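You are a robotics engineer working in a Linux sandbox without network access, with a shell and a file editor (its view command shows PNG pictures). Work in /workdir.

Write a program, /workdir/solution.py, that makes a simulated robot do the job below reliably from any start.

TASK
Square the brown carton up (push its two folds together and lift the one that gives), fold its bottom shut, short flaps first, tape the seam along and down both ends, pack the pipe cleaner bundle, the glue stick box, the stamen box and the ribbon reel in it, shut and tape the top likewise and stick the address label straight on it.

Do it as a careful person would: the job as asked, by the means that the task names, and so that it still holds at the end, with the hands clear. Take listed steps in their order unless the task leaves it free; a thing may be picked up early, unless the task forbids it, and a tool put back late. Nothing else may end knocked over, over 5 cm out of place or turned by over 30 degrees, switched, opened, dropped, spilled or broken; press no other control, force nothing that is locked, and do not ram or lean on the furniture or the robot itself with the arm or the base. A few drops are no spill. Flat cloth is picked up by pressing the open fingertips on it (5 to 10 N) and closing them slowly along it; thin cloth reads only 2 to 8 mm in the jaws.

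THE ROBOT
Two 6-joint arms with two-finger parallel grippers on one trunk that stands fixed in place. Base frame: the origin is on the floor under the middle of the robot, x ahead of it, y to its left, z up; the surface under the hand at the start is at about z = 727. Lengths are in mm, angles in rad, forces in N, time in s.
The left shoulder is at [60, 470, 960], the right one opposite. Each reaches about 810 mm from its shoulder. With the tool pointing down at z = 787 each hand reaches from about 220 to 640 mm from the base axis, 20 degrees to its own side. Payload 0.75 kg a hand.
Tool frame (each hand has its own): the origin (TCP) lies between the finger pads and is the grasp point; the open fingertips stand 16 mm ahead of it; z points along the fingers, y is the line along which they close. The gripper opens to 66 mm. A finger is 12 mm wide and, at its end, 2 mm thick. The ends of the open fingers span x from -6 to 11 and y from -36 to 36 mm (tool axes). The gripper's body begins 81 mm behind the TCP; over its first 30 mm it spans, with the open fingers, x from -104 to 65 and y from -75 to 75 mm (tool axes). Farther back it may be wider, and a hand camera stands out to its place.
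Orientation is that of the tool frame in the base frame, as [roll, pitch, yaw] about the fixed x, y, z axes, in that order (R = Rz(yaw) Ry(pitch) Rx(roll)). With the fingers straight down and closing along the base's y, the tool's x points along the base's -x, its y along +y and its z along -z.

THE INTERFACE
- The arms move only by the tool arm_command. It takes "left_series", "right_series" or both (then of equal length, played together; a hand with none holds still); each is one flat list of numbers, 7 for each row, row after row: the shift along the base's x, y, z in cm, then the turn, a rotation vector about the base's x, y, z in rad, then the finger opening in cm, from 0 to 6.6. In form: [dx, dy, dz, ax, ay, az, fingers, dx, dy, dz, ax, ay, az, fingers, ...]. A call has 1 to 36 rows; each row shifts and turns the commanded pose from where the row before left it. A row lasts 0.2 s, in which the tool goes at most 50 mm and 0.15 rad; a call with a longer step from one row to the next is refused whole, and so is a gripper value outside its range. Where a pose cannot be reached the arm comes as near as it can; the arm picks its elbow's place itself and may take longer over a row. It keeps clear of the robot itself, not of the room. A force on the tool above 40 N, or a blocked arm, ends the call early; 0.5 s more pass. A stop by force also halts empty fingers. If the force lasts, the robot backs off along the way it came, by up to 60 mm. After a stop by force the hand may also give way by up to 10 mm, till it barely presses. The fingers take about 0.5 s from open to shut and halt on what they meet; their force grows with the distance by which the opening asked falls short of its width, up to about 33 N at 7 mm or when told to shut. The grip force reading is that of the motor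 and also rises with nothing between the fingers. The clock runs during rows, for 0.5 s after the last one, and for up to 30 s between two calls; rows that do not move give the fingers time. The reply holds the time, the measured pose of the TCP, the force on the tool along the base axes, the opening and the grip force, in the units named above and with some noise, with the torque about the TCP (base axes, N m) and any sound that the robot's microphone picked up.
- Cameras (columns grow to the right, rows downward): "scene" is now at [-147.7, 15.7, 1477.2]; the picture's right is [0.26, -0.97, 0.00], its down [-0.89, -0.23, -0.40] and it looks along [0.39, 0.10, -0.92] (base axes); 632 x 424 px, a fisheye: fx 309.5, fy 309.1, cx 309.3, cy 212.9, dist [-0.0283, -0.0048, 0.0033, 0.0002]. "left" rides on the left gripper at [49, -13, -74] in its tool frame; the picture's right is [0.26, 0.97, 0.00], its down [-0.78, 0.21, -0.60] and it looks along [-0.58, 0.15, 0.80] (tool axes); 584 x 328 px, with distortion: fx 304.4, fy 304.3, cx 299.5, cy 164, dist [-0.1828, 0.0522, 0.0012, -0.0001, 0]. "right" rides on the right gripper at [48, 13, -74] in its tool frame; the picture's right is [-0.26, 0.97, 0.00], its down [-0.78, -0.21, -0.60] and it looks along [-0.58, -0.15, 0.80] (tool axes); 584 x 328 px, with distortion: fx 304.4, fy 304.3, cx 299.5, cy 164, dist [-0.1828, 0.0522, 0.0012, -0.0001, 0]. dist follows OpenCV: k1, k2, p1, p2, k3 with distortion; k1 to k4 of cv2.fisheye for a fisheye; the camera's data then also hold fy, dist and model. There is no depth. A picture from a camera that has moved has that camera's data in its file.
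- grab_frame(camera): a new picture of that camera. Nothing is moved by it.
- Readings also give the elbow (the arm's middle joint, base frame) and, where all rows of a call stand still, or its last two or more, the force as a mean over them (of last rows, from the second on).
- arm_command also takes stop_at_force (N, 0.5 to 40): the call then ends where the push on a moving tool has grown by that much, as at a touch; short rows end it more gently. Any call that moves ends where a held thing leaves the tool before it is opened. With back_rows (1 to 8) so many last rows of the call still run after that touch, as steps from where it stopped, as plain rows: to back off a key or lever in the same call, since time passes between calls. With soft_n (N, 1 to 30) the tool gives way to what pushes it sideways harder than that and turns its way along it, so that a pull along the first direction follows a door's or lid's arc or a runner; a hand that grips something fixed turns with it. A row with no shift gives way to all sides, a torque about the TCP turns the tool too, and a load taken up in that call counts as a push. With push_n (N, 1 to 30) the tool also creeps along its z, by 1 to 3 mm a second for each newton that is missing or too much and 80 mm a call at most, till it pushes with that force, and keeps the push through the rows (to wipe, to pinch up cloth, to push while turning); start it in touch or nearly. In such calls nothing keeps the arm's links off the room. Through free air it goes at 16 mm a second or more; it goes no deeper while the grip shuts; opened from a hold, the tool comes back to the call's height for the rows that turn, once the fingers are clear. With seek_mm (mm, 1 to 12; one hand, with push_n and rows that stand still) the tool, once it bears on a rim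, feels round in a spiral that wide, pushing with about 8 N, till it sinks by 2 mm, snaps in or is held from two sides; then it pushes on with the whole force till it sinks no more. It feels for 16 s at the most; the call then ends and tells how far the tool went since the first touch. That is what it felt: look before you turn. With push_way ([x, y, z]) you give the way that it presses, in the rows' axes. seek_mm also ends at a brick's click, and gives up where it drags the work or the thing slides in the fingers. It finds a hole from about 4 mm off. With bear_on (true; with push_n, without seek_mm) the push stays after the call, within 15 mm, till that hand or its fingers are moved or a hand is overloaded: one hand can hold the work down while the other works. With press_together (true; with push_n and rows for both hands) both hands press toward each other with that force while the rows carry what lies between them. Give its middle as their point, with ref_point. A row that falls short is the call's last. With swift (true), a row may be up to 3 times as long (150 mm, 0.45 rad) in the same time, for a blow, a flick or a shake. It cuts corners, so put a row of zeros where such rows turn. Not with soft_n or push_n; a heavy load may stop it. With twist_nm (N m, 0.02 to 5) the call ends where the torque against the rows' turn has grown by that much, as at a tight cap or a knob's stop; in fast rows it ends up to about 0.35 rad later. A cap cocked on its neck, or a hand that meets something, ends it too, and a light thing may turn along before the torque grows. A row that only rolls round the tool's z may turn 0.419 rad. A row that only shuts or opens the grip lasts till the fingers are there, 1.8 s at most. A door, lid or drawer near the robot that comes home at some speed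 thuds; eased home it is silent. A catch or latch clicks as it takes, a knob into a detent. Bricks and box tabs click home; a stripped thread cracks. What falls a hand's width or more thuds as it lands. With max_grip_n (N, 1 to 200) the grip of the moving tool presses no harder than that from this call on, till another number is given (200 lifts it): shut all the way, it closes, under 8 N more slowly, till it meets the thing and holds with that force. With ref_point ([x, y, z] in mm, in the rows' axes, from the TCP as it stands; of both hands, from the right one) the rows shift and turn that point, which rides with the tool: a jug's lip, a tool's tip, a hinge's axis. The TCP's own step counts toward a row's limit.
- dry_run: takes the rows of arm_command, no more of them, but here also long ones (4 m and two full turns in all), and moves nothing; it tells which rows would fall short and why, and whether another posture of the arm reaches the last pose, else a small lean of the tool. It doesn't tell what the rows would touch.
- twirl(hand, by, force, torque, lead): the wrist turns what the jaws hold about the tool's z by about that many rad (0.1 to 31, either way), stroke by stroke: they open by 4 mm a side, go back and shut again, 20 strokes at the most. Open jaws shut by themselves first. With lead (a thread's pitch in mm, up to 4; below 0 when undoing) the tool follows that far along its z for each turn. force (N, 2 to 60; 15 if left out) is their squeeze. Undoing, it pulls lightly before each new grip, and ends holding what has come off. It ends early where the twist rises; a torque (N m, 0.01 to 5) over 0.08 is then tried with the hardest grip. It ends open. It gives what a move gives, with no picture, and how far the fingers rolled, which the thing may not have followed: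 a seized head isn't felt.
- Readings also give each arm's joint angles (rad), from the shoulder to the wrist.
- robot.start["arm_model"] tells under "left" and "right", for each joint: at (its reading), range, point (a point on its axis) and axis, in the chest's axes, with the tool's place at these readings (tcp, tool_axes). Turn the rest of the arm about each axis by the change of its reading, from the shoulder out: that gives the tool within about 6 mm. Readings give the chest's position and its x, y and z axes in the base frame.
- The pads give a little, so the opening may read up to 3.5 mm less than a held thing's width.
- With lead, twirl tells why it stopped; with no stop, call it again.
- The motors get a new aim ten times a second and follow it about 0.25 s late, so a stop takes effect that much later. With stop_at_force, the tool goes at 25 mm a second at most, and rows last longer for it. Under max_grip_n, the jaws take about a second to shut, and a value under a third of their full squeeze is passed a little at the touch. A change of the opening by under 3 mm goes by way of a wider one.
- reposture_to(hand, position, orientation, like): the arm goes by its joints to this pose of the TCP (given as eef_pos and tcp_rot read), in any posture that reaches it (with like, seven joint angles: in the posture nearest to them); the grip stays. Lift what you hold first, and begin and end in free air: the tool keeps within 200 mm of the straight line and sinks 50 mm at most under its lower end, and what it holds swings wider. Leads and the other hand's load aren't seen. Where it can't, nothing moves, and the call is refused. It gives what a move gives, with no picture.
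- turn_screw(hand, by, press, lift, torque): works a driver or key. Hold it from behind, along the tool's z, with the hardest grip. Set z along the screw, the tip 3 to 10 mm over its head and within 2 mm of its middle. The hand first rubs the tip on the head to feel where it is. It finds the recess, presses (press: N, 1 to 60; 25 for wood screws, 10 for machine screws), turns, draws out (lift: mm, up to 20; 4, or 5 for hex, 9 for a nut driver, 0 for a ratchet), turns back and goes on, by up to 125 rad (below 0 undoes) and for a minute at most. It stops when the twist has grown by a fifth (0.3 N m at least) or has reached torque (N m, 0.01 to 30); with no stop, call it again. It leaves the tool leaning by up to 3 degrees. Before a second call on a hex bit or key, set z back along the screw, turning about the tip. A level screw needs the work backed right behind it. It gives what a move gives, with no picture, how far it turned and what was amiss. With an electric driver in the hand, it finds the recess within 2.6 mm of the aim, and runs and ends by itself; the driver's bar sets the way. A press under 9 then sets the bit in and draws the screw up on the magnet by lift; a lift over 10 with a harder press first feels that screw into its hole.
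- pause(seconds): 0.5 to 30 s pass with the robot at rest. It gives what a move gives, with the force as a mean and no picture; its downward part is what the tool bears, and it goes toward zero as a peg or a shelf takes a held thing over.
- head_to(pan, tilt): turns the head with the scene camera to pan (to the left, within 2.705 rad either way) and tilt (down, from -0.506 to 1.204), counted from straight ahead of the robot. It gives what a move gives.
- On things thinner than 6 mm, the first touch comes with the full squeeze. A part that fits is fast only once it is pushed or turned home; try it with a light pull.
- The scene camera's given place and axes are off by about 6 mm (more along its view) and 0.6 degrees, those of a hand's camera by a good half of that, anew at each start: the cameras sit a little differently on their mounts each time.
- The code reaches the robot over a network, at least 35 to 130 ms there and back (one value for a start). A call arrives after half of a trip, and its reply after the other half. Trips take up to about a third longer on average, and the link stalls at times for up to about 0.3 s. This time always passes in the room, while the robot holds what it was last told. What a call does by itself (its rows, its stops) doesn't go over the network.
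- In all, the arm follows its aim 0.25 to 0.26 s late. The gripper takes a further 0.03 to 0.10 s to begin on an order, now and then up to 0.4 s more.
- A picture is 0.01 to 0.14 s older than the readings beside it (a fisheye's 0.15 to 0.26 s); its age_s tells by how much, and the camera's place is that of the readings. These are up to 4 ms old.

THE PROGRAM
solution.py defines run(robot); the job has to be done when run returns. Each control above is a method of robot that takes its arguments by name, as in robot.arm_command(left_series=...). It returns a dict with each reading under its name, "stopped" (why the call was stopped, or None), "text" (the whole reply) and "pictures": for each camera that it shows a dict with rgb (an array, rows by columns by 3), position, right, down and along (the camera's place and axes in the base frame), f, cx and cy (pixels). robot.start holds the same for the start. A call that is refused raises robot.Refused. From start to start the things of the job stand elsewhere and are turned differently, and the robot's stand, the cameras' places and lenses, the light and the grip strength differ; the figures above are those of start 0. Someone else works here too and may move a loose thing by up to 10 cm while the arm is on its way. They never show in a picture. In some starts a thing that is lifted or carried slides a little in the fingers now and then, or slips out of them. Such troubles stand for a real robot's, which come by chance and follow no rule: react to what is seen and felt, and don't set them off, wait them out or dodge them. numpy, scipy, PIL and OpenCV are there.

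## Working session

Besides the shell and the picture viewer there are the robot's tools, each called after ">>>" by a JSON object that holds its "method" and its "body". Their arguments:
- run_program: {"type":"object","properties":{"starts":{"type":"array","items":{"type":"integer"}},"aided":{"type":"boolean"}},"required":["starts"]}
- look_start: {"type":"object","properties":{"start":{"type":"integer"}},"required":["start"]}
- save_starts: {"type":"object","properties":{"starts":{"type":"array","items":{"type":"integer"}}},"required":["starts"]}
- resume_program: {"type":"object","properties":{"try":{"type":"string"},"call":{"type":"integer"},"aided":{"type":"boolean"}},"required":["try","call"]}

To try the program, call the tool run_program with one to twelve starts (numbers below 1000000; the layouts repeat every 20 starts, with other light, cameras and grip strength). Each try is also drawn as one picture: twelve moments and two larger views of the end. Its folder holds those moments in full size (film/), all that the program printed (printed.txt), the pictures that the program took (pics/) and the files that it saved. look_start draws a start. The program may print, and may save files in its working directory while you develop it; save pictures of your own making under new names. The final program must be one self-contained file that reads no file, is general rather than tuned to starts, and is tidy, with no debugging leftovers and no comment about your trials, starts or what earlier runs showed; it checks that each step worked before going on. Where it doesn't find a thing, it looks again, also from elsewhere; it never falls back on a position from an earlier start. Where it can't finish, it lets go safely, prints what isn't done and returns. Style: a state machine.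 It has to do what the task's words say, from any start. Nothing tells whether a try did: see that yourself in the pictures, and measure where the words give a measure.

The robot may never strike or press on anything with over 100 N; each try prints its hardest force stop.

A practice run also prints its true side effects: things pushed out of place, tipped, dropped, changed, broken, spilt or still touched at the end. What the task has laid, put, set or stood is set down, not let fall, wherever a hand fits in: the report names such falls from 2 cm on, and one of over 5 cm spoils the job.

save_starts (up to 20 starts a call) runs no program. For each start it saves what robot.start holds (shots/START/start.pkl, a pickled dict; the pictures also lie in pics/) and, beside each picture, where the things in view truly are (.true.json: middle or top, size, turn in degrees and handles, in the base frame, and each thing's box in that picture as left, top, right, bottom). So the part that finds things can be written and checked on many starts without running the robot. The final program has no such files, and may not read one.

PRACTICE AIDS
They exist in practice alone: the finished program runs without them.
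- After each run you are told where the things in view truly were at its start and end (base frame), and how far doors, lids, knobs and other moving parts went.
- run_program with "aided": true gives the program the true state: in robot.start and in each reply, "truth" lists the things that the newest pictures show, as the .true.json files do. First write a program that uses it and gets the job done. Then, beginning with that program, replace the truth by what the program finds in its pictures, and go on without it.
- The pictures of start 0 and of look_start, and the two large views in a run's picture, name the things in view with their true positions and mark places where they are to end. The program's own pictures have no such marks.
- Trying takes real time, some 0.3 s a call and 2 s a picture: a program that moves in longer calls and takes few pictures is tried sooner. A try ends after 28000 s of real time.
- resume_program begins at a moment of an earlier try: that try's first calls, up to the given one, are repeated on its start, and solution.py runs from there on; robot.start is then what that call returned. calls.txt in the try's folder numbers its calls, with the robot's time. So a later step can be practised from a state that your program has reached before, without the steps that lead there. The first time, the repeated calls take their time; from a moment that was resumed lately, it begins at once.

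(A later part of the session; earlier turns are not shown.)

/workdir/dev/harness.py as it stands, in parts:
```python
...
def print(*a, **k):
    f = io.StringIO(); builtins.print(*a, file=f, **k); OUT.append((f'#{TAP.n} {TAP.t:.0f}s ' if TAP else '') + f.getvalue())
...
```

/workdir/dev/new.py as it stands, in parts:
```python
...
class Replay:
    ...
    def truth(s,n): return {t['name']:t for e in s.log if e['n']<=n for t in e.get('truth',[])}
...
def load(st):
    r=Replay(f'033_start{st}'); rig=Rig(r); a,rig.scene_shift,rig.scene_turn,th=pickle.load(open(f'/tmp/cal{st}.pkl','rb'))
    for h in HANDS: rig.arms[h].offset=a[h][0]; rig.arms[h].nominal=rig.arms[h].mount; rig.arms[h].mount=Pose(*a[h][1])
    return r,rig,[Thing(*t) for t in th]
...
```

```bash
cd /workdir/dev; cat src/30_things.py src/40_bench.py
```

```text
# ----------------------------------------------------- things on the table

TABLE, MAT = 725.0, 727.0
Part = namedtuple("Part", "outline low high colours")
# period is the turn that leaves a shape the same. bulk lists the room that it takes, as
# (x, y, length, width, low, high), where that is more than its first part.
Shape = namedtuple("Shape", "parts period bulk", defaults=(None,))
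Block = namedtuple("Block", "place half top bottom", defaults=(0,))


def gaps(points, blocks):
    """Each point's distance from the nearest of the blocks; below zero inside one."""
    least = np.full(len(points), math.inf)
    for place, half, top, bottom in blocks:
        local = (points - at_height(place, (top + bottom) / 2)) @ rz(place[2])
        beyond = abs(local) - (*half, (top - bottom) / 2)
        least = np.minimum(least, np.linalg.norm(np.maximum(beyond, 0), axis=1)
                           + np.minimum(beyond.max(1), 0))
    return least


def gap(points, blocks):
    return gaps(points, blocks).min()


def oblong(length, width, x=0.0, y=0.0):
    return np.array([(1, -1), (1, 1), (-1, 1), (-1, -1)]) * (length / 2, width / 2) + (x, y)


def disc(radius, x=0.0, y=0.0):
    return np.array([(x + radius * cos(a), y + radius * sin(a)) for a in range(0, 360, 12)])


FLAT_CARTON = np.array([(126, -177.5), (126, 30), (126, 177), (-126, 177), (-126, 30), (-126, -177.5)])
# The gun's origin is its roller and its x runs from the handle to the roller.
SHAPES = {
    "mat": Shape([Part(oblong(350, 420), 0.5, 2, "slate pale")], 180),
    "flat carton": Shape([Part(FLAT_CARTON, 3.5, (15, 8, 11, 8, 15, 15), "brown orange")], 180),
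    "pipe cleaner bundle": Shape([Part(oblong(137, 36), 3, 25, "lilac pink white")], 180),
    "glue stick box": Shape([Part(oblong(105, 34), 1, 18, "blue pale white")], 180),
    "stamen box": Shape([Part(oblong(48, 48), 1, 28, "pink lilac white")], 90),
    "ribbon reel": Shape([Part(disc(24), 2, 26, "red pink")], 0),
    "label": Shape([Part(oblong(90, 62), 75, 75.5, "white")], 180, 
                   [(38, 0, 120, 120, -50, 76), (-33, 0, 24, 62, 62, 76)]),
    "tape gun": Shape([Part(disc(37, -103.3, 59.6), 54, 54, "blue pale slate"),
                       Part(oblong(130, 20, -228, 31.4), 14, 42, "blue pale slate")], 360,
                      [(-103, 56, 104, 114, -50, 59), (-20, 15, 66, 60, -50, 59), (-226, 32, 136, 24, -50, 47)]),
}


class Thing:
    """A shape lying on the table at place = (x, y, yaw), or tipped onto its side there."""

    def __init__(self, name, place=(0, 0, 0), floor=TABLE, tipped=False):
        self.name, self.shape, self.tipped = name, SHAPES[name], tipped
        self.place, self.floor = vec(*place), floor
        self.score = 0.0
        if tipped:
            length, width, height = self.size
            self.shape = Shape([self.shape.parts[0]._replace(outline=oblong(length, height), high=width)], 180)

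    @property
    def p(self):
        return at_height(self.place, self.floor)

    @property
    def yaw(self):
        return self.place[2]

    @property
    def R(self):
        return rz(self.yaw)

    @property
    def radius(self):
        return max(np.linalg.norm(part.outline, axis=1).max() for part in self.shape.parts)

    @property
    def size(self):
        part = self.shape.parts[0]
        return vec(*np.ptp(part.outline, axis=0), np.max(part.high))

    def blocks(self):
        return [Block(at_height(self.p + rz(self.yaw) @ (x, y, 0), self.yaw),
                      (length / 2, width / 2), self.floor + high, self.floor + low)
                for x, y, length, width, low, high
                in self.shape.bulk or [(0, 0, *self.size[:2], -50, self.size[2])]]

    def footprint(self, margin=0, count=32):
        points, out = self.rim(self.shape.parts[0], self.p, count=count)
        return (points + margin * out) * (1, 1, 0) + Z * self.floor

    def rim(self, part, eye, places=None, count=48):
        """Points on a part's silhouette as seen from an eye, and their outward
        directions, for one place or an array of places."""
        places = self.place if places is None else places
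        corners = part.outline @ (1, 1j)
        sides = np.roll(corners, -1) - corners
        ends = np.cumsum(abs(sides))
        along = (np.arange(count) + 0.5) / count * ends[-1]
        k = np.searchsorted(ends, along)
        turn = np.exp(1j * np.radians(places[..., 2:]))
        ways = sides[k] / abs(sides[k]) * turn
        points = ((corners[k] + sides[k]) * turn - (ends[k] - along) * ways
                  + places[..., :1] + 1j * places[..., 1:2])
        facing = ((eye[0] + 1j * eye[1] - points) / ways).imag < 0
        z = self.floor + np.where(facing, part.low, np.broadcast_to(part.high, len(sides))[k])
        return np.stack([points.real, points.imag, z], -1), np.stack([ways.imag, -ways.real, 0 * z], -1)

    def match(self, camera, places, margin):
        """Up to 1, for a silhouette that has the thing's colours just inside it and
        not just outside. What is hidden counts neither way."""
        total, chance = 0, 0 if self.radius > 200 else 0.5
        for part in self.shape.parts:
            points, out = self.rim(part, camera.p, places, 36)
            image = np.dstack([camera.colour(part.colours), camera.clear])
            inner, outer = (sample(image, camera.project(points + k * out)) for k in (-margin, margin))
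            total += (((inner - outer)[..., 0] - chance) * inner[..., 1] * outer[..., 1]).mean(-1)
        return total / len(self.shape.parts) / (1 - chance)

    def edges(self, camera, window):
        """Where the picture shows the silhouette, up to window mm from where it is
        expected: points in the thing's frame, their pixels, and normals in the picture."""
        found = []
        for part in self.shape.parts:
            points, out = self.rim(part, camera.p, count=int(30 + self.radius / 2.5))
            pixels = camera.project(points)
            normals = (camera.project(points + np.cross(Z, out)) - pixels) @ [[0, 1], [-1, 0]]
            normals /= np.linalg.norm(normals, axis=1, keepdims=True) + 1e-9
            scale = ((camera.project(points + out) - pixels) * normals).sum(1)
            normals *= np.sign(scale)[:, None]
            span = max(2.0, window * camera.focal[0] / np.linalg.norm(points - camera.p, axis=1).mean())
            steps = np.arange(-span - 3, span + 3.1, 0.5)
            lines = pixels[:, None] + steps[:, None] * normals[:, None]
            rgb, own, clear = (sample(image, lines) for image in
                               (camera.rgb, camera.colour(part.colours), camera.clear))
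            slope = np.linalg.norm(rgb[:, 8:-4] - rgb[:, 4:-8], axis=2)
            fitting = own[:, :-12] * (clear - own)[:, 12:] > 0.6
            best = (slope * fitting)[:, 1:-1].argmax(1) + 1
            each = np.arange(len(best))
            before, peak, after = (slope[each, best + k] for k in (-1, 0, 1))
            good = (fitting[each, best] & (peak > np.maximum(before, after)) & (peak > 15)
                    & ((points - camera.p) @ camera.R[:, 2] > 30))
            at = steps[best + 6] + 0.25 * (after - before) / np.maximum(2 * peak - before - after, 1e-3)
            found.append(np.hstack([(points - self.p) @ rz(self.yaw),
                                    pixels + at[:, None] * normals, normals])[good])
        return np.vstack(found)


def edge_errors(camera, place, floor, edges):
    points = at_height(place, floor) + edges[:, :3] @ rz(place[2]).T
    return ((camera.project(points) - edges[:, 3:5]) * edges[:, 5:]).sum(1)


def refine(thing, cameras):
    """Settle a thing's place on its edges in the pictures."""
    for window in (9, 5, 3):
        seen, start = [thing.edges(camera, window) for camera in cameras], thing.place
        thing.place = least_squares(
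            lambda place: np.concatenate([edge_errors(camera, place, thing.floor, edges)
                                          for camera, edges in zip(cameras, seen)]
                                         + [(place - start) / 15]),
            start, loss="cauchy", f_scale=window / 4).x
    thing.score = max(thing.match(camera, thing.place, 9) for camera in cameras)
    return thing


def find_mat(cameras):
    """Much of the mat's edge is hidden, so take the nearest place that covers all that shows of it."""
    mat = Thing("mat")
    points = lattice(range(0, 750, 3), range(-660, 180, 3), (MAT,)).reshape(250, -1, 3)
    shown = np.max([sample(c.colour(mat.shape.parts[0].colours), c.project(points)) for c in cameras], axis=0)
    covered = cv2.boxFilter(shown, -1, (mat.size[1::-1] / 3).astype(int), normalize=False,
                            borderType=cv2.BORDER_CONSTANT)
    mat.place = at_height(points.reshape(-1, 3)[(covered - points[..., 0] / 3).argmax()], 0)
    return refine(mat, cameras)


def find(name, cameras, middle, spread, yaws=None, taken=(), tipped=False):
    """The best place for a thing within spread of a middle; its score says how good it is."""
    if name == "mat":
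        return find_mat(cameras)
    thing = Thing(name, tipped=tipped)
    spots = lattice(*(np.arange(m - s, m + s + 1, 7) for m, s in zip(middle, np.broadcast_to(spread, 2))))
    spots = spots[gaps(np.insert(spots, 2, TABLE, axis=1), taken) > 5]
    if not len(spots):
        return thing
    part = thing.shape.parts[0]
    anchor = part.outline.mean(0) @ (1, 1j)
    if name != "flat carton":
        near = spots[:, None] + np.vstack([disc(15)[::5], disc(35)[::3]])
        near = np.dstack([near, np.full(near.shape[:2], TABLE + np.max(part.high))])
        telltale = "red" if "red" in part.colours else part.colours
        amount = sum(sample(c.colour(telltale), c.project(near)).mean(1) for c in cameras)
        spots = spots[amount >= min(0.15, amount.max() / 3)]
    first, last = yaws or (0, thing.shape.period)
    best = -math.inf
    for yaw in np.arange(first, last + 1, 700 / thing.radius):
        back = anchor * np.exp(1j * math.radians(yaw))
        places = np.column_stack([spots - (back.real, back.imag), np.full(len(spots), yaw)])
        scores = sum(np.maximum(thing.match(camera, places, 7), -0.1) for camera in cameras)
        if scores.max() > best:
            best, thing.place = scores.max(), places[scores.argmax()]
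    return refine(thing, cameras)


# ------------------------------------------------------------- calibration

Shot = namedtuple("Shot", "name camera readings")
ARM_DOUBT = vec(0.015, 0.015, 0.015, 0.015, 0.04, 0.08, 3, 3, 3, 0.005, 0.005, 0.005)
SCENE_DOUBT = vec(6, 6, 10, 0.01, 0.01, 0.01)
FINGER_CORNERS = np.array([(7.1, -33.4, 16.2), (7.1, 33.4, 16.2)])


def fingertips(cameras, mount):
    """The pixels of the open fingers' corners, which stay put while all else moves."""
    mean = np.mean([camera.rgb[..., 0] for camera in cameras], axis=0).astype(np.uint8)
    pixels = []
    for inward, guess in zip((1, -1), cameras[0].placed(*mount[:2]).project(FINGER_CORNERS)):
        u, v = guess.astype(int) - 32
        dark = cv2.threshold(mean[v:v + 76, u:u + 64], 0, 1, cv2.THRESH_BINARY_INV | cv2.THRESH_OTSU)[1]
        labels = cv2.connectedComponents(dark, connectivity=4)[1]
        finger = np.argwhere(labels == np.bincount(labels[dark > 0]).argmax())[:, ::-1]
        ahead = finger @ (inward, -1.3)
        pixels.append(finger[ahead > ahead.max() - 1.5].mean(0) + (u, v))
    return np.array(pixels)


def calibrate(rig, shots, things):
    """Fit the joints' offsets, the cameras' mounts and the things' places to the
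    edges in all shots. Gives the number of edge points that each camera agrees with."""
    mounts = {hand: arm.mount for hand, arm in rig.arms.items()}
    views = {hand: [shot.camera for shot in shots if shot.name == hand] for hand in HANDS}
    tips = {hand: fingertips(views[hand], mounts[hand]) for hand in HANDS}
    starts = np.array([thing.place for thing in things])
    doubt = np.concatenate([ARM_DOUBT, ARM_DOUBT, SCENE_DOUBT, np.tile((20, 20, 5), len(things))])

    def apply(unknowns):
        left, right, scene, moves = np.split(unknowns * doubt, (12, 24, 30))
        for (hand, arm), v in zip(rig.arms.items(), (left, right)):
            arm.offset = v[:6]
            arm.mount = Pose(mounts[hand].p + v[6:9], rotmat(v[9:]) @ mounts[hand].R)
        rig.scene_shift, rig.scene_turn = scene[:3], rotmat(scene[3:])
        for thing, place in zip(things, starts + moves.reshape(-1, 3)):
            thing.place = place
        return [rig.locate(*shot) for shot in shots]

    def errors(unknowns, seen):
        of_edges = [np.concatenate([edge_errors(camera, thing.place, thing.floor, edges)
                                    for thing, edges in zip(things, found) if len(edges)] + [[]])
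                    for camera, found in zip(apply(unknowns), seen)]
        of_tips = [views[hand][0].placed(*arm.mount[:2]).project(FINGER_CORNERS) - tips[hand]
                   for hand, arm in rig.arms.items()]
        return of_edges + [np.repeat(of_tips, 40) / 3]

    unknowns = np.zeros(len(doubt))
    for window in (40, 30, 20, 12, 8, 5, 3, 3):
        seen = [[thing.edges(camera, window) for thing in things] for camera in apply(unknowns)]
        now = np.concatenate(errors(unknowns, seen))
        slopes = np.array([np.concatenate(errors(unknowns + nudge, seen)) - now
                           for nudge in np.eye(len(doubt)) * 1e-3]).T * 1e3
        step = np.zeros(len(doubt))
        for scale in np.geomspace(window, window / 4, 8):
            weights = 0.1 / (scale**2 + (now + slopes @ step) ** 2)
            step = -np.linalg.solve(slopes.T * weights @ slopes + np.eye(len(doubt)),
                                    slopes.T @ (weights * now) + unknowns)
        unknowns = unknowns + step
    agreed = Counter()
    for shot, left_over in zip(shots, errors(unknowns, seen)):
        agreed[shot.name] += int((abs(left_over) < 1).sum())
    return agreed



# ---------------------------------------------------------------- the bench

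ITEMS = ("pipe cleaner bundle", "glue stick box", "stamen box", "ribbon reel")
HEAD_POSES = ((-0.2, 0.9), (-0.5, 0.85), (0.15, 0.95))
PARKED = {hand: Pose(vec(225, 530 * SIDE[hand], 1050), aim(0, 90), OPEN) for hand in HANDS}
OVERVIEWS = ({"left": (330, 60), "right": (470, -570)}, {"left": (460, 260), "right": (350, -220)})
# The leaflet, which leans back, and the hamper tray, counted from the mat's middle.
BESIDE_THE_MAT = (Block(280 * X, (50, 260), 830), Block(350 * X, (50, 260), 990),
                  Block(vec(-37, 620, 0), (128, 152), 757))
# Where things are looked for (middle, spread, yaws), and the score that counts as found.
Search = namedtuple("Search", "middle spread yaws needed")
SEARCHES = {"mat": Search(None, None, None, 0.05),
            "flat carton": Search((420, -260), (160, 210), (-56, 56), 0.35),
            "tape gun": Search((450, -500), (280, 280), None, 0.48),
            "label": Search((520, 110), (160, 260), (-45, 45), 0.5),
            **dict.fromkeys(ITEMS, Search((420, -100), (240, 520), None, 0.5))}


class Bench:
    """Where things are on the table, and moves that keep clear of them."""

    def __init__(self, rig):
        self.rig = rig
        self.things, self.tipped = {}, dict.fromkeys(SHAPES, False)
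        self.carton = None

    def floor_at(self, point):
        mat = self.things.get("mat")
        return MAT if mat and gap(at_height(point, TABLE)[None], mat.blocks()) < 0 else TABLE

    def blocks(self, *ignored):
        mat = self.things.get("mat")
        found = [Block(ZERO, PLATFORM[-1, :2] + 5, PLATFORM[-1, 2] + 3)]
        found += [Block(at_height(arm.shoulder, yaw), (112, 48), 900)
                  for arm in self.rig.arms.values() for yaw in range(0, 180, 45)]
        if mat:
            found += [block._replace(place=block.place + mat.place) for block in BESIDE_THE_MAT]
        if self.carton and "carton" not in ignored:
            found += self.carton.blocks()
        return found + [block for name, thing in self.things.items()
                        if name not in (*ignored, "mat") for block in thing.blocks()]

    def fly(self, targets, *ignored, bend=1):
        """Bring hands to their poses, high enough over everything on the way."""
        targets = {hand: self.rig.arms[hand].leaned(target) for hand, target in targets.items()}
        blocks, ups, overs = self.blocks(*ignored), {}, {}
        for hand, target in targets.items():
            arm = self.rig.arms[hand]
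            for level in np.arange(TABLE + 35, 1020, 25):
                ups[hand], overs[hand] = (arm.raised(pose, level) for pose in (arm.goal, target))
                if all(gap(arm.points(pose), blocks) > 10
                       for pose in arm.swing(ups[hand], overs[hand], 20, bend)):
                    break
        if any(norm(ups[hand].p - self.rig.arms[hand].goal.p) > 1 for hand in targets):
            self.rig.move(ups, step=25)
        self.rig.travel(overs, bend)
        if any(norm(overs[hand].p - targets[hand].p) > 1 for hand in targets):
            self.rig.move(targets, step=25, trim=True)

    def park(self, *hands):
        away = {hand: PARKED[hand] for hand in hands or HANDS
                if norm(self.rig.arms[hand].goal.p - PARKED[hand].p) > 30
                and not self.rig.arms[hand].loaded}
        if away:
            self.fly(away)

    def turn_head(self, pan, tilt):
        self.rig.take(self.rig.robot.head_to(pan=pan, tilt=tilt))

    def view_from(self, hand, point, distance, heading=None, pitch=55):
        """A pose from which a hand's camera looks down on a point."""
        arm = self.rig.arms[hand]
        for pitch, roll in ((pitch, 155), (45, 155), (70, 90), (80, 0)):
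            pose = reach(point, aim(heading or heading_of(point - arm.shoulder), pitch, roll), OPEN,
                         arm.mount.p + distance * arm.mount.R[:, 2])
            if arm.can_reach(pose):
                return pose
        raise OutOfReach(f"the {hand} camera cannot look at {point.round()}")

    def viewpoints(self):
        """Pictures of the table, from one place after another."""
        self.park()
        yield [self.rig.picture("scene")]
        free = [hand for hand, arm in self.rig.arms.items() if not arm.loaded]
        for points in OVERVIEWS:
            self.fly({hand: self.view_from(hand, vec(*points[hand], TABLE), 400) for hand in free})
            yield [self.rig.picture(hand) for hand in free]
        self.park()
        for pose in HEAD_POSES[1:]:
            self.turn_head(*pose)
            camera = self.rig.picture("scene")
            self.turn_head(*HEAD_POSES[0])
            yield [camera]

    def spot(self, name, cameras, search=None):
        """Find a thing in pictures and note its place. False if it isn't there."""
        search = search or SEARCHES[name]
        rivals = [block for other, thing in self.things.items() if name in ITEMS
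                  and other not in (name, "mat", "flat carton") for block in thing.blocks()]

        def best(tipped, yaws=None):
            thing = find(name, cameras, search.middle, search.spread, yaws, rivals, tipped)
            if name in ITEMS and self.floor_at(thing.p) != thing.floor:
                thing.floor = MAT
                refine(thing, cameras)
            return thing

        thing = best(self.tipped[name], search.yaws)
        if name in ITEMS and (thing.tipped or thing.score < search.needed):
            other = best(not thing.tipped)
            if other.score > 0.2 + max(search.needed, best(thing.tipped).score):
                thing = other
        if thing.score > search.needed:
            self.things[name], self.tipped[name] = thing, thing.tipped
        return thing.score > search.needed

    def look_for(self, *names):
        """Find things anew. Gives the first picture taken for it."""
        cameras = []
        for more in self.viewpoints():
            cameras += more
            names = [name for name in names if not self.spot(name, cameras)]
            if not names:
                return cameras[0]
        raise Trouble("cannot find the " + " or the ".join(names))

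    def see_flat(self, camera):
        """Settle the flat carton's place by its edges, as its colour is much like the table's."""
        flat = self.things["flat carton"]
        guesses = (flat.place, find(flat.name, [camera], *SEARCHES[flat.name][:3]).place)
        tube = max((Tube(place, 2).fit(camera, 32, 12, 0) for place in guesses), key=lambda tube: tube.score)
        if tube.score < 0.2:
            raise Trouble("cannot find the flat carton")
        flat.place = tube.place
        return flat.place

    def see_tube(self):
        """Settle the place of the carton on its side, and how far it is opened."""
        camera, place = self.rig.picture("scene"), self.carton.place

        def best(place, angles, spread, turn):
            return max((Tube(place, angle).fit(camera, spread, turn, 0) for angle in angles),
                       key=lambda tube: tube.score)

        for angles, spread, turn in ((range(66, 100, 8), 36, 8), (range(5, 105, 5), 36, 14),
                                     ((10, 40, 66, 78, 90), 112, 20)):
            tube = best(place, angles, spread, turn)
            tube = best(tube.place, range(tube.angle - 10, tube.angle + 11, 2), 16, 2)
            if tube.score > 0.36:
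                break
        if tube.score < 0.27:
            raise Trouble("the carton does not look as it should")
        self.carton = tube

    def see_taped(self):
        """Whether the carton's upper flaps lie shut, with tape along the seam and down both ends."""
        scene = self.rig.picture("scene")
        shut = Carton(self.carton.place, self.carton.stilts, dict.fromkeys(WALLS, 90)).fit(scene, 28, 10, 0)

        def covered(camera, points):
            red = [sample(camera.tint, camera.project(shut.top + (points + X * x) @ shut.R.T))[:, 0]
                   for x in (-7, 7, -47, 47)]
            return np.mean(np.minimum(*red[:2]) - np.maximum(*red[2:]) > 0.03)

        seam = covered(scene, lattice((0,), range(-95, 96, 10), (CARD / 2,)))
        if seam < 0.4:
            return False
        self.carton = shut
        tail = lattice((0,), (HALF_LENGTH + CARD / 2,), range(-38, -7, 5))
        self.fly({"right": self.view_from("right", shut.at(0, -HALF_LENGTH, -25), 240, shut.place[2] + 50, 15)})
        return min(seam, covered(scene, tail), covered(self.rig.picture("right"), tail * (1, -1, 1))) > 0.85

    def see_carton(self, swing=0):
        """Settle the carton's place, and its flaps within swing, on a new picture."""
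        camera = self.rig.picture("scene")

        def bent(by):
            flaps = {name: angle + by * (name not in HANDS) for name, angle in self.carton.flaps.items()}
            return Carton(self.carton.place, self.carton.stilts, flaps)

        for spread, turn, bend, needed in ((32, 10, 0, 0.26), (112, 30, swing, 0.26), (32, 10, 0, 0.21)):
            carton = max((bent(by).fit(camera, spread, turn, swing) for by in {-bend, 0, bend}),
                         key=lambda carton: carton.score)
            if carton.score > needed:
                self.carton = carton
                return camera
        raise Trouble("the carton does not look as it should")
```

```bash
cd /workdir/dev; cat src/80_job.py; cat bld; cat st.py; cat new.py
```

```text
# ------------------------------------------------------------------ the job

FOLDING_YAW, TAPING_YAW = 3, 44
# Poses (x, y, z, heading, pitch, roll) that show the table to the hands' cameras in many postures.
CALIBRATION_VIEWS = {
    "left": [(280, 100, 880, -105, 35, 0), (400, 100, 880, -60, 75, 90), (280, -20, 1000, -30, 35, 180),
             (280, 100, 940, -60, 90, 0), (460, 40, 940, -105, 15, -135), (460, 100, 940, -90, 15, 135),
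             (280, 40, 1000, -105, 55, -135), (340, -20, 880, -30, 35, 0)],
    "right": [(460, -360, 880, 105, 75, -45), (340, -300, 880, 90, 90, 45), (280, -300, 1000, 60, 55, 90),
              (400, -420, 940, 90, 15, 135), (460, -420, 880, 30, 35, 180), (460, -300, 940, 90, 15, -135),
              (340, -420, 1000, 60, 35, 180), (460, -300, 880, 30, 90, 90)]}
MOST_FAILURES, MOST_STEPS = 5, 120


class Job:
    """The state machine. Each state is a method that gives the name of the next one.
    After a failure it goes on with self.state, which a state may set for that case."""

    def __init__(self, robot):
        self.rig = Rig(robot)
        self.bench = Bench(self.rig)
        self.handler, self.folder = Handler(self.bench), Folder(self.bench)
        self.taper, self.labeller = Taper(self.bench), Labeller(self.bench)
        self.state = "survey"
        self.done, self.failures = Counter(), Counter()
        self.loose = list(ITEMS)
        self.to_do = ["square the carton up", "shut and tape its bottom", "pack the items",
                      "shut and tape its top", "stick the label on straight"]

    def run(self):
        for _ in range(MOST_STEPS):
            state = self.state
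            if self.attempt(state, lambda: setattr(self, "state", getattr(self, state)())):
                self.done[state] += 1
            else:
                self.failures[state] += 1
                self.let_go()
            if self.state is None or self.failures[state] >= MOST_FAILURES:
                break
        self.attempt("park", self.bench.park)
        print("Not done: " + "; ".join(self.to_do) if self.to_do else "The job is done.")

    def attempt(self, name, action, *arguments):
        try:
            action(*arguments)
        except (Trouble, self.rig.robot.Refused) as trouble:
            print(f"{name}: {trouble}")
            return False
        return True

    def let_go(self):
        """Stop pressing, put back what the hands hold, and draw them away."""
        self.attempt("let go", lambda: self.rig.move({hand: arm.goal for hand, arm in self.rig.arms.items()},
                                                     rows=4, push=RELAXED))
        for hand in HANDS:
            self.attempt("let go", self.free_hand, hand)

    def free_hand(self, hand):
        arm = self.rig.arms[hand]
        if not arm.loaded or self.rig.width(hand) < 12:
            self.rig.release(hand, 6)
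        elif arm.weight < 1:
            self.handler.put_back(hand)
        else:
            self.taper.put_back()
        self.rig.back_off(hand, 50)

    def work_place(self, yaw):
        return vec(360, np.clip(self.bench.things["mat"].place[1] + 30, -200, -155), yaw)

    def survey(self):
        """Look at the table from many postures, to learn where the hands truly are."""
        rig, bench = self.rig, self.bench
        bench.turn_head(*HEAD_POSES[0])
        scene = bench.look_for("mat", "flat carton")
        for name in ("label", *ITEMS):
            bench.spot(name, [scene])
        shots = [Shot("scene", scene, None)]
        for views in zip(*CALIBRATION_VIEWS.values()):
            rig.travel({hand: Pose(vec(*view[:3]), aim(*view[3:]), OPEN)
                        for hand, view in zip(HANDS, views)}, hold=1)
            shots += [Shot(hand, rig.picture(hand), rig.arms[hand].readings) for hand in HANDS]
        if min(calibrate(rig, shots, list(bench.things.values())).values()) < 120:
            raise Trouble("the cameras do not agree on the table")
        bench.look_for("tape gun", "label")
        self.taper.home = self.taper.see_gun()
        return "make_room"

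    def clear(self, camera, zones=()):
        """Move one item that is in the zones, or that no hand could pick up beside the
        open carton. False if none was moved."""
        opened = Carton(self.work_place(FOLDING_YAW), False, {"near": -50, "far": -50})
        work = [Block(self.work_place(yaw), (HALF_WIDTH + 8, HALF_LENGTH + 8), 900)
                for yaw in np.linspace(FOLDING_YAW, TAPING_YAW, 3)]

        def handy(item, margin=8):
            return (gap(item.footprint(), work) > 8
                    and any(self.handler.grasps(item, opened.blocks(12), margin=margin)))

        return any(self.handler.shift(item.name, camera, zones, handy)
                   for item in map(self.bench.things.get, self.loose)
                   if gap(item.footprint(), zones) < 8 or not handy(item, 2))

    def make_room(self):
        """Drag the flat carton to where both hands reach its folds."""
        camera = self.bench.look_for(*ITEMS)
        place = self.bench.see_flat(camera)
        if self.done["make_room"] > 14:
            return "square"
        drag = self.folder.plan_drag(place) if self.folder.hindrance(place) > self.done["make_room"] // 3 else None
        if self.clear(camera, squaring_room(place, dragged(place, *drag) if drag else place)):
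            return "make_room"
        if drag:
            self.folder.drag(place, *drag)
            return "make_room"
        return "square"

    def square(self):
        bench = self.bench
        flat = bench.carton is None
        self.state = "make_room" if flat else "check_square"
        tube = Tube(bench.things["flat carton"].place, 2) if flat else bench.carton
        self.folder.square(tube, (0, 1, -1, 2, -2)[self.failures["square"]])
        bench.things.pop("flat carton", None)
        bench.carton = Tube(tube.place, 90)
        return "check_square"

    def check_square(self):
        self.folder.stand_by()
        self.bench.see_tube()
        tube = self.bench.carton
        if tube.angle < 8:
            self.bench.things["flat carton"], self.bench.carton = Thing("flat carton", tube.place), None
            return "make_room"
        return "square" if tube.angle < (75 if self.done["square"] < 3 else 68) else "stand_up"

    def see_carton(self, swing=0):
        self.folder.stand_by()
        return self.bench.see_carton(swing)

    def misplaced(self, yaw, play):
        return (abs(self.work_place(yaw) - self.bench.carton.place) > play).any()

    def place_carton(self, yaw=FOLDING_YAW, play=(26, 26, 6), swing=16):
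        """Look at the carton, and set it on the work place if it is too far off."""
        self.see_carton(swing)
        carton = self.bench.carton
        if self.misplaced(yaw, play):
            self.folder.carry(Carton(self.work_place(yaw), carton.stilts, carton.flaps), 8,
                              force=8 if carton.stilts else 10)
            self.see_carton(min(swing, 8))

    def stand_up(self):
        """Stand the squared carton up at the work place, its bottom on top. It is held
        lightly as it turns, or it would fold flat again."""
        if self.clear(self.bench.look_for(*ITEMS)):
            return "stand_up"
        self.folder.stand_by()
        self.bench.see_tube()
        place = self.work_place(FOLDING_YAW)
        if self.bench.carton.place[2] >= ASKEW:
            self.folder.carry(Tube(place - 75 * Y, 90), 32, (90, 90), offset=28)
            return "check_square"
        self.folder.carry(Carton(place, True), 55, (90, 180), rolling_force=6, offset=28)
        return "check_standing"

    def check_standing(self):
        try:
            self.see_carton()
        except Trouble:
            self.bench.carton = Tube(self.work_place(FOLDING_YAW) - 75 * Y, 90)
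            self.state = "check_square"
            raise
        self.to_do.pop(0)
        return "fold_short_flaps"

    def fold_short_flaps(self):
        self.place_carton()
        self.folder.fold_short_flaps()
        return "fold_long_flaps"

    def fold_long_flaps(self):
        self.place_carton()
        self.folder.fold_long_flaps()
        return "crease_long_flaps"

    def crease_long_flaps(self):
        self.see_carton(swing=16)
        self.folder.crease_long_flaps()
        return "turn_for_taping"

    def turn_for_taping(self):
        self.place_carton(TAPING_YAW, (16, 16, 5))
        return "fetch_gun"

    def fetch_gun(self):
        if self.failures["fetch_gun"] or "tape gun" not in self.bench.things:
            self.bench.look_for("tape gun")
        self.taper.fetch()
        return "tape"

    def tape(self):
        self.state = "check_gun"
        self.bench.see_carton(swing=8)
        self.taper.tape()
        return "return_gun"

    def return_gun(self):
        self.state = "check_gun"
        self.taper.put_back()
        return "check_gun"

    def check_gun(self):
        """The gun has to lie where it was found. If not, it is slid back there."""
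        if self.failures["check_gun"] >= MOST_FAILURES - 2:
            return "check_tape"
        if self.failures["check_gun"] or "tape gun" not in self.bench.things:
            self.bench.look_for("tape gun")
        gun, home = self.taper.see_gun(), self.taper.home
        if norm(gun.p - home.p + (gun.R - home.R) @ GUN_MIDDLE) > 32 or abs(wrap(gun.yaw - home.yaw)) > 18:
            self.taper.slide(gun)
            raise Trouble("the tape gun was not in its place")
        return "check_tape"

    def check_tape(self):
        """The tape has to lie along the whole seam and keep the flaps shut."""
        self.folder.stand_by()
        if not self.bench.see_taped():
            self.state = "turn_for_taping"
            raise Trouble("the tape does not cover the seam")
        self.to_do.pop(0)
        return "turn_over" if self.bench.carton.stilts else "stick_label"

    def turn_over(self):
        self.place_carton(swing=0)
        if self.bench.carton.place[2] >= ASKEW:
            raise Trouble("the carton stands askew")
        self.folder.carry(Carton(self.work_place(FOLDING_YAW), False), 55, (180, 0))
        return "spread_flaps"

    def spread_flaps(self):
        self.state = "check_spread"
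        self.place_carton(swing=6)
        self.folder.spread_long_flaps()
        return "check_spread"

    def check_spread(self):
        self.bench.carton.flaps.update(near=-28, far=-28)      # midway, so that the picture decides
        self.place_carton(swing=24)
        wide_enough = -34 + 5 * self.done["check_spread"]
        flaps = self.bench.carton.flaps
        return "pack" if max(flaps["near"], flaps["far"]) < wide_enough else "spread_flaps"

    def pack(self):
        """Pack the next item, or have the left hand bring it within the right one's reach."""
        camera = self.bench.look_for(*self.loose)
        self.bench.see_carton()
        if self.misplaced(FOLDING_YAW, (36, 36, 12)):
            self.place_carton(swing=0)
            camera = self.bench.look_for(*self.loose)
        for _ in self.loose:
            name = self.loose[0]
            grasp = next(self.handler.packing_grasps(self.bench.things[name]), None)
            if grasp:
                self.state = "check_packed"
                self.handler.pack(name, grasp)
                return "check_packed"
            if self.handler.shift(name, camera, (), lambda item: any(self.handler.packing_grasps(item, 6))):
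                return "pack"
            self.loose.append(self.loose.pop(0))
        raise Trouble("cannot get any item within the right hand's reach")

    def check_packed(self):
        if not self.handler.see_packed(self.loose[:1]):
            self.state = "pack"
            raise Trouble(f"the {self.loose[0]} is not in the carton")
        self.loose.pop(0)
        if self.loose:
            return "pack"
        self.to_do.pop(0)
        return "fold_short_flaps"

    def stick_label(self):
        self.bench.look_for("label")
        self.bench.see_carton()
        self.labeller.peel()
        self.state = "check_label"
        self.labeller.stick()
        return "check_label"

    def check_label(self):
        self.bench.park()
        self.state = "stick_label"
        if self.labeller.see_label() < 10:
            self.to_do.pop(0)
        return None


def run(robot):
    Job(robot).run()
#!/usr/bin/env python3
# bld [stop=STATE] [from=RUN:STATE[:k]] [extra files]
import sys,glob,pickle,zlib,base64
D='/workdir/dev/'; s=''.join(open(f).read() for f in sorted(glob.glob(D+'src/*.py')))
if 'final' not in sys.argv:
    s+=''.join(open(D+f).read() for f in ['harness.py','truth.py','x_job.py']+[a for a in sys.argv[1:] if a.endswith('.py')])
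for a in sys.argv[1:]:
    if a.startswith(('fails=','tmax=','roll=')): s+='\n'+a.upper()+'\n'
    if a.startswith('stop='): s+=f'\nSTOP={a[5:]!r}\n'
    if a.startswith('from='):
        run,state,*k=a[5:].split(':'); d=sorted(glob.glob(f'/workdir/runs/{run}'))[0]
        n,_,blob=[m for m in pickle.load(open(d+'/marks.pkl','rb')) if m[1]==state][int(k[0]) if k else 0]
        s+=f'\nN0={n}\nBLOB={base64.b64encode(zlib.compress(blob))!r}\n'; print('resume',d.split('/')[-1],n)
open('/workdir/solution.py','w').write(s)
exec(open('/workdir/dev/tr.py').read().split('if __name__')[0])
exec(open('/workdir/dev/x_job.py').read().split('F0=[0]')[0])
def job_at(run,state,k=0):
    r=Replay(run); n,_,blob=[m for m in pickle.load(open(r.dir+'/marks.pkl','rb')) if m[1]==state][k]
    r.start=[e for e in r.log if e['n']<=n and 'left_eef_pos' in e][-1]; return r,restore(r,blob),n
import glob,pickle,sys,os,json,time
for _f in sorted(glob.glob('/workdir/dev/src/*.py')): exec(compile(open(_f).read(),_f,'exec'))
np.set_printoptions(precision=1,suppress=True,linewidth=200)
def shot(i):
    s=pickle.load(open(f'/workdir/shots/{i}/start.pkl','rb')); T={}
    for c in ['scene','left','right']:
        for t in json.load(open(f'/workdir/shots/{i}/pics/000_{c}.true.json'))['things']: T[t['name']]=t
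    return s,T
class Still:
    def __init__(s,i): s.start=shot(i)[0]
    def grab_frame(s,camera): return s.start
def grid(ims,cols,f='/tmp/a.png'):
    ims=[np.clip(i,0,255).astype(np.uint8) for i in ims]; ims=[np.dstack([i]*3) if i.ndim==2 else i for i in ims]
    H=max(i.shape[0] for i in ims);W=max(i.shape[1] for i in ims)
    ims=[np.pad(i,((0,H-i.shape[0]),(0,W-i.shape[1]),(0,0))) for i in ims]
    while len(ims)%cols: ims.append(ims[0]*0)
    cv2.imwrite(f,np.vstack([np.hstack(ims[j:j+cols]) for j in range(0,len(ims),cols)])[...,::-1])
class Replay:
    "a recorded try; at(n) makes the rig stand as at call n"
    def __init__(s,run):
        s.dir=sorted(glob.glob(f'/workdir/runs/{run}'))[0]; s.log=pickle.load(open(s.dir+'/log.pkl','rb')); s.by={e['n']:e for e in s.log}
        s.frames=[(e['n'],e['kw']['camera']) for e in s.log if e['call']=='grab_frame']
        fs=sorted(glob.glob(s.dir+'/pics/*.png'),key=lambda f:int(os.path.basename(f).split('_')[0])); s.file=dict(zip(s.frames[::-1],fs[::-1]))
        s.file.update({(0,c):f'{s.dir}/pics/000_{c}.png' for c in('scene','left','right')}); s.start=s.full(s.log[0]) if s.log[0]['n']==0 else s.log[0]
        s.T={t['name']:t for e in s.log for t in e.get('truth',[])}
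    def full(s,e): return dict(e,pictures={c:dict(P,rgb=cv2.imread(s.file[e['n'],c])[...,::-1]) for c,P in e['pics'].items()})
    def grab_frame(s,camera): return s.full(s.by[s.n])
    def at(s,rig,n):
        s.n=n; rig.take([e for e in s.log if e['n']<=n and 'left_eef_pos' in e][-1])
    def pic(s,rig,n):
        s.at(rig,n); return rig.picture(s.by[n]['kw']['camera'])
    def truth(s,n): return {t['name']:t for e in s.log if e['n']<=n for t in e.get('truth',[])}
COL=dict(brown=(150,110,70),orange=(255,140,0),slate=(60,80,120),blue=(0,90,255),pale=(150,220,255),lilac=(170,90,255),pink=(255,130,190),red=(255,0,0),white=(255,255,255),dark=(40,40,40),green=(0,150,0))
def classes(cam): return np.array([COL[e[0]] for e in PALETTE])[cam.classes]*(.5+.5*cam.clear[...,None])
def draw(cam,things,w=3,sc=1):
    im=cv2.resize(cam.rgb,None,fx=sc,fy=sc,interpolation=cv2.INTER_CUBIC)
    def dots(U,col):
        for u in (U+.5)*sc-.5:
            if abs(u).max()<5000: cv2.circle(im,tuple(int(x*8) for x in u),8,col,-1,cv2.LINE_AA,3)
    for th in things:
        for part in th.shape.parts: dots(cam.project(th.rim(part,cam.p,count=int(30+th.radius/2.5))[0]),(255,0,0))
        dots(th.edges(cam,w)[:,3:5],(0,255,0))
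    return im
def load(st):
    r=Replay(f'033_start{st}'); rig=Rig(r); a,rig.scene_shift,rig.scene_turn,th=pickle.load(open(f'/tmp/cal{st}.pkl','rb'))
    for h in HANDS: rig.arms[h].offset=a[h][0]; rig.arms[h].nominal=rig.arms[h].mount; rig.arms[h].mount=Pose(*a[h][1])
    return r,rig,[Thing(*t) for t in th]
ST=(0,1,2,4,5,7,8,9,13,14)
def topview(cam,th,x0,x1,y0,y1,z,res,gridmm=0):
    xs=np.arange(x1,x0,-res); ys=np.arange(y1,y0,-res)
    G=np.stack([*np.meshgrid(xs,ys,indexing='ij'),np.full((len(xs),len(ys)),z)],-1); im=sample(cam.rgb,cam.project(th.p+G@rz(th.yaw).T))
    if gridmm: im[(abs(wrap(G[...,0],gridmm))<res*.51)&(abs(wrap(G[...,1],gridmm))<res*1.51)|(abs(wrap(G[...,0],gridmm))<res*1.51)&(abs(wrap(G[...,1],gridmm))<res*.51)]=(0,255,0)
    return im
def drawbox(cam,b,sc=2,half=85):
    u=cam.project(b.middle).astype(int)-half; im=cv2.resize(cam.rgb[u[1]:u[1]+2*half,u[0]:u[0]+2*half],None,fx=sc,fy=sc,interpolation=cv2.INTER_CUBIC)
    for p in (cam.project(b.top+b.lines(cam.p)[0]@b.R.T)-u+.5)*sc-.5: cv2.circle(im,tuple(int(x*8) for x in p),5,(0,255,0),-1,cv2.LINE_AA,3)
    return im
exec(open('/workdir/dev/truth.py').read())
```

```bash
cd /workdir/dev; ./pr 068_start69 170 | tail -32; echo; ./pr 068_start62 170 | tail -20; cat x_job.py | head -80
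```

```text
#184 411s return_gun: stopped in row 19 (right hand): the held thing left the tool; the commanded pose is now the measured one
#191 422s   spot tape gun False 1
#194 431s   spot tape gun True 3 [-15.3   2.4   1. ] 0.48
#196 442s   spot tape gun False 1
#196 442s == check_gun -> None fbf=90 lbf=90 lw=88 rw=88
#196 442s check_gun: the tape gun is no longer where it was
#203 455s   spot tape gun False 1
#206 464s   spot tape gun False 3
#209 478s   spot tape gun False 5
#215 534s   spot tape gun False 1
#215 534s == check_gun -> None bbf=90 fbf=90 lbf=90 rbf=90 rw=88
#215 534s check_gun: the tape gun is no longer where it was
#222 546s   spot tape gun True 1 [ 86.9  -1.7 -63.6] 0.5
#224 554s   spot tape gun False 1
#224 554s == check_gun -> None bbf=90 btf=2 fbf=90 lbf=90 lw=88 rbf=90 rw=88
#224 554s check_gun: the tape gun is no longer where it was
#229 561s == check_gun -> check_tape bbf=90 fbf=90 lbf=90 rbf=90 rw=88
#231 569s   fit [ 352.5 -204.    47.2] err [-1.2  1.1  0.2] 0.29 [90, 90, 90, 90]
#233 574s == check_tape -> turn_over bbf=90 fbf=90 lbf=90 lw=88 rbf=90 rw=88
#235 580s   fit [ 352.5 -203.5   47.2] err [-1.2  1.6  0.2] 0.29 [90, 90, 90, 90]
#247 597s   fit [ 356.5 -201.     5.8] err [7.2 0.9 2.9] 0.28 [90, 90, 90, 90]
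#248 603s   TEXT [] stopped in row 26 (right hand): the force on the tool passed its limit at 43 N (the readings are from after the stop); the commanded pose is now the m
#248 603s == turn_over -> None bbf=90 fbf=90 lbf=90 lw=88 rbf=90 rw=88
#248 603s turn_over: stopped in row 26 (right hand): the force on the tool passed its limit at 43 N (the readings are from after the stop); the commanded pose is now the 
#255 615s   fit [ 356.  -201.     5.8] err [6.7 0.9 2.9] 0.29 [90, 90, 90, 90]
#256 622s   TEXT [] stopped in row 26 (right hand): the force on the tool passed its limit at 42 N (the readings are from after the stop); the commanded pose is now the m
#256 622s == turn_over -> None bbf=90 fbf=90 lbf=90 lw=88 rbf=90 rw=88
#256 622s turn_over: stopped in row 26 (right hand): the force on the tool passed its limit at 42 N (the readings are from after the stop); the commanded pose is now the 
#263 633s   fit [ 356. -201.    6.] err [6.7 0.9 3.1] 0.28 [90, 90, 90, 90]
#264 640s   TEXT [] stopped in row 26 (right hand): the force on the tool passed its limit at 42 N (the readings are from after the stop); the commanded pose is now the m
#264 640s == turn_over -> None bbf=90 fbf=90 lbf=90 lw=88 rbf=90 rw=88
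#264 640s turn_over: stopped in row 26 (right hand): the force on the tool passed its limit at 42 N (the readings are from after the stop); the commanded pose is now the 

#441 1099s == check_gun -> None btf=45 ftf=45 ltf=87 rtf=87 rw=90
#441 1099s check_gun: the tape gun is out of reach
#450 1120s   spot tape gun True 1 [-1.3 -1.3 -0.7] 0.65
#450 1120s == check_gun -> None btf=45 ftf=45 ltf=87 rtf=87 rw=90
#450 1120s check_gun: the tape gun is out of reach
#459 1142s   spot tape gun True 1 [-1.2 -0.6 -0.7] 0.65
#459 1142s == check_gun -> None btf=45 ftf=45 ltf=87 rtf=87 rw=90
#459 1142s check_gun: the tape gun is out of reach
#464 1149s == check_gun -> check_tape btf=45 ftf=45 ltf=87 rtf=87 rw=90
#466 1156s   fit [ 361.  -200.    43.2] err [-5.4  0.9 -0.5] 0.31 [90, 90, 90, 90]
#466 1156s == check_tape -> None btf=45 ftf=45 ltf=87 lw=90 rtf=87 rw=90
#466 1156s check_tape: the tape does not cover the seam
#473 1164s   fit [ 363.5 -200.    44.2] err [-2.9  0.9  0.5] 0.36 [46, 44, 81, 71]
#473 1164s == turn_for_taping -> fetch_gun btf=45 ftf=45 ltf=87 lw=90 rtf=87 rw=90
#475 1173s   spot tape gun True 1 [-0.9 -0.6 -0.8] 0.64
#475 1173s == fetch_gun -> None btf=45 ftf=45 ltf=87 lw=90 rtf=87 rw=90
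#475 1173s fetch_gun: the tape gun is out of reach
#484 1194s   spot tape gun True 1 [-1.8 -1.1 -0.6] 0.65
#484 1194s == fetch_gun -> None btf=45 ftf=45 ltf=87 rtf=87 rw=90
#484 1194s fetch_gun: the tape gun is out of reach
def carton_line(T):
    o=[]
    for n,t in T.items():
        if n.startswith('brown carton') and 'now' in t and t['n']>=TAP.n-1 and ('flap' in n and abs(t['now'])>1.5 or 'wall' in n and 'back' not in n): o.append(''.join(w[0] for w in n.split()[2:])+f"={t['now']:.0f}")
    return ' '.join(sorted(o))
def fresh(): return {n:t for n,t in TAP.T.items() if t['n']>=TAP.n-1}
def watch(cls,name,after=None,before=None):
    f=getattr(cls,name)
    def g(self,*a,**k):
        if before: before(self,*a,**k)
        r=None
        try: r=f(self,*a,**k); return r
        finally:
            if after:
                try: after(self,r,*a,**k)
                except Exception as e: 
                    if TAP.T: print('watch',name,repr(e))
    setattr(cls,name,g)
def snap(job):
    rig=job.rig; keep=rig.robot,rig.reply; rig.robot=rig.reply=None
    def plain(v):
        if isinstance(v,(Job,Rig,Arm,Bench,Thing,Carton)): return ('obj',type(v).__name__,{k:plain(x) for k,x in v.__dict__.items() if not(k in('rig','bench') and not isinstance(v,Job)) and not hasattr(x,'bench')})
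        if isinstance(v,tuple) and hasattr(v,'_fields'): return ('nt',type(v).__name__,[plain(x) for x in v])
        if type(v) is dict: return {k:plain(x) for k,x in v.items()}
        if type(v) is list: return [plain(x) for x in v]
        return v
    d=plain(job); d[2]['_sub']={k:{a:plain(b) for a,b in x.__dict__.items() if a not in('rig','bench')} for k,x in job.__dict__.items() if hasattr(x,'bench')}
    rig.robot,rig.reply=keep; TAP.marks.append((TAP.n,job.state,pickle.dumps(d)))
def restore(tap,blob):
    def live(v):
        if isinstance(v,tuple) and v[:1]==('obj',): o=object.__new__(globals()[v[1]]); o.__dict__.update({k:live(x) for k,x in v[2].items()}); return o
        if isinstance(v,tuple) and v[:1]==('nt',): return globals()[v[1]](*map(live,v[2]))
        if type(v) is dict: return {k:live(x) for k,x in v.items()}
        if type(v) is list: return [live(x) for x in v]
        return v
    old=live(pickle.loads(blob)); old.rig.robot=tap; old.rig.take(tap.start if 'left_eef_pos' in tap.start else tap.pause(seconds=.5))
    keep=Rig; globals()['Rig']=lambda r:old.rig; job=Job(tap); globals()['Rig']=keep
    job.bench.__dict__.update(old.__dict__.pop('bench').__dict__)
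    for t in job.bench.things.values(): t.tipped=getattr(t,'tipped',False); t.shape=Thing(t.name,tipped=t.tipped).shape
    for k,d in old.__dict__.pop('_sub').items(): getattr(job,k).__dict__.update(d)
    job.__dict__.update(old.__dict__); return job
F0=[0]
class Halt(BaseException): pass
def main(tap):
    states=[n for n,f in Job.__dict__.items() if callable(f) and f.__code__.co_argcount==1 and n not in('run','let_go','report','see_carton') and n[0]!='_']
    def enter(job,*a):
        snap(job)
        if job.state==globals().get('STOP') or sum(job.failures.values())>=globals().get('FAILS',99)+F0[0] or TAP.t>globals().get('TMAX',2500): raise Halt
    for n in states: watch(Job,n,lambda job,r,n=n:print('==',n,'->',r,carton_line(TAP.T)),enter)
    def spotted(b,r,name,cams,search=None):
        e=perr(TAP.T,b.things[name]) if r and TAP.T else ZERO
        if not r or search or abs(e).max()>(7 if TAP.n>45 else 25): print('  spot',name,r,len(cams),*([e,round(b.things[name].score,2)] if r else []))
    watch(Bench,'spot',spotted)
    def fitted(c,r,*a,**k):
        if not isinstance(c,Tube): print('  fit',c.place,'err',c.place-true_box(fresh()),round(c.score,2),[int(a) for a in c.flaps.values()])
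    watch(Carton,'fit',fitted)
    watch(Bench,'see_tube',lambda b,r:print('  tube',b.carton.place,b.carton.angle,round(b.carton.score,2)))
    watch(Bench,'see_flat',lambda b,r,c:print('  flat',r,'err',r-true_place(TAP.T,'flat carton')))
    watch(Folder,'drag',lambda f,r,place,side,shift:print('  drag',place,side,shift[:2],'plan',dragged(place,side,shift),'got',true_place(TAP.T,'flat carton') if TAP.T else ''))
    watch(Handler,'pick',lambda h,r,name,g:print('  pick',name,g.hand,g.pose.p,h.rig.width(g.hand)))
    watch(Handler,'put',lambda h,r,hand,pose:print('  put',pose.p))
    def rolled(rig,r,paths,**k):
        if 'right' in paths and sys._getframe(2).f_code.co_name in('roll','see_roller') and rig.arms['right'].loaded:
            c=job.bench.carton; own,true=((p-c.at(0,0,CARD/2))@c.R for p in true_gun(job.taper))
            print('  roller',own,'true',true,'miss',rig.miss('right')@c.R,'F',(vec(*rig.reply['right_contact_force'])@c.R).round(),'box',true_box(fresh())-c.place)
    if globals().get('ROLL'): watch(Rig,'move',rolled)
    watch(Taper,'see_roller',lambda t,r:print('  grip',t.grip.p-GUN_GRIP.p,np.degrees(rotvec(t.grip.R@GUN_GRIP.R.T))[1].round(1)))
    def packed(h,r,names):
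        c=h.bench.carton
        print('  packed',r,*[(n[:4],(vec(*t['centre'])-at_height(c.top,MAT))@c.R,round(t['yaw']-c.place[2]),t['tilt']) for n,t in fresh().items() if n in ITEMS and norm(vec(*t['centre'])-c.middle)<130])
    watch(Handler,'see_packed',packed)
    watch(Labeller,'see_label',lambda l,r:print('  label',r,{k:v for k,v in TAP.T.get('address label',{}).items() if k in('centre','yaw','tilt','foot_top_z')},l.bench.carton.place))
    if 'extra' in globals(): extra()
    job=restore(tap,zlib.decompress(base64.b64decode(BLOB))) if 'BLOB' in globals() else Job(tap)
    F0[0]=sum(job.failures.values())
    try: job.run()
    except Halt: pass
def true_gun(taper):
    t=TAP.T.get('blue tape gun'); P=taper.rig.arms['right'].pose(); G=P.R@taper.grip.R.T; own=P.p-G@taper.grip.p
    if not t or t['n']<TAP.n: return own,own*np.nan
```

```bash
cd /workdir/dev; cat > /tmp/g1.py <<'E'
exec(open('/workdir/dev/st.py').read())
for run in ('068_start69','062_start55','068_start62'):
    r=Replay(run)
    marks=pickle.load(open(r.dir+'/marks.pkl','rb'))
    print(run,[(m[0],m[1]) for m in marks if 'gun' in m[1] or 'tape' in m[1]])
    n0=[m[0] for m in marks if m[1]=='check_gun'][0]
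    print([f for f in r.frames if f[0]>=n0][:16])
    print(r.truth(9999)['tape gun'] if 'tape gun' in r.truth(9999) else list(r.truth(9999)))
E
python3 /tmp/g1.py
```

```text
068_start69 [(128, 'fetch_gun'), (137, 'tape'), (183, 'return_gun'), (189, 'check_gun'), (201, 'check_gun'), (220, 'check_gun'), (229, 'check_gun'), (229, 'check_tape')]
[(191, 'scene'), (193, 'left'), (194, 'right'), (196, 'right'), (203, 'scene'), (205, 'left'), (206, 'right'), (208, 'left'), (209, 'right'), (212, 'scene'), (215, 'right'), (222, 'scene'), (224, 'right'), (231, 'scene'), (233, 'right'), (235, 'scene')]
['pipe cleaner bundle', 'brown carton inside', 'glue stick box', 'stamen box', 'ribbon reel', 'address label', 'brown carton back top flap', 'brown carton back wall', 'brown carton front top flap', 'label feeder', 'brown carton left top flap', 'brown carton back bottom flap', 'brown carton left wall', 'carton leaflet', 'blue tape gun', 'brown carton left bottom flap', 'hamper tray', 'brown carton front bottom flap', 'brown carton', 'brown carton right wall', 'brown carton right top flap', 'brown carton right bottom flap', 'blue face cloth']
062_start55 [(121, 'fetch_gun'), (135, 'fetch_gun'), (145, 'tape'), (152, 'check_gun'), (161, 'check_gun'), (170, 'check_gun'), (179, 'check_gun'), (179, 'check_tape'), (189, 'fetch_gun'), (198, 'fetch_gun')]
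[(154, 'scene'), (156, 'right'), (163, 'scene'), (165, 'right'), (172, 'scene'), (174, 'right'), (182, 'scene'), (189, 'scene'), (191, 'scene'), (193, 'right')]
['brown carton', 'pipe cleaner bundle', 'brown carton inside', 'glue stick box', 'stamen box', 'ribbon reel', 'address label', 'brown carton back top flap', 'brown carton back wall', 'brown carton back bottom flap', 'brown carton front top flap', 'blue tape gun', 'brown carton left top flap', 'brown carton left wall', 'brown carton front bottom flap', 'brown carton left bottom flap', 'hamper tray', 'label feeder', 'brown carton right wall', 'brown carton right bottom flap', 'brown carton right top flap', 'carton leaflet']
068_start62 [(178, 'fetch_gun'), (187, 'tape'), (232, 'return_gun'), (238, 'check_gun'), (240, 'check_tape'), (420, 'fetch_gun'), (430, 'tape'), (437, 'check_gun'), (446, 'check_gun'), (455, 'check_gun'), (464, 'check_gun'), (464, 'check_tape'), (473, 'fetch_gun'), (480, 'fetch_gun'), (489, 'fetch_gun')]
[(240, 'right'), (245, 'scene'), (247, 'right'), (249, 'scene'), (261, 'scene'), (274, 'scene'), (282, 'scene'), (284, 'scene'), (286, 'left'), (287, 'right'), (288, 'scene'), (292, 'right'), (307, 'right'), (309, 'scene'), (311, 'left'), (312, 'right')]
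['brown carton', 'pipe cleaner bundle', 'brown carton inside', 'glue stick box', 'stamen box', 'ribbon reel', 'address label', 'brown carton back top flap', 'brown carton back wall', 'label feeder', 'brown carton back bottom flap', 'brown carton front top flap', 'brown carton left bottom flap', 'brown carton left top flap', 'brown carton left wall', 'blue tape gun', 'hamper tray', 'brown carton front bottom flap', 'brown carton right bottom flap', 'carton leaflet', 'blue face cloth', 'brown carton right top flap', 'brown carton right wall']
```

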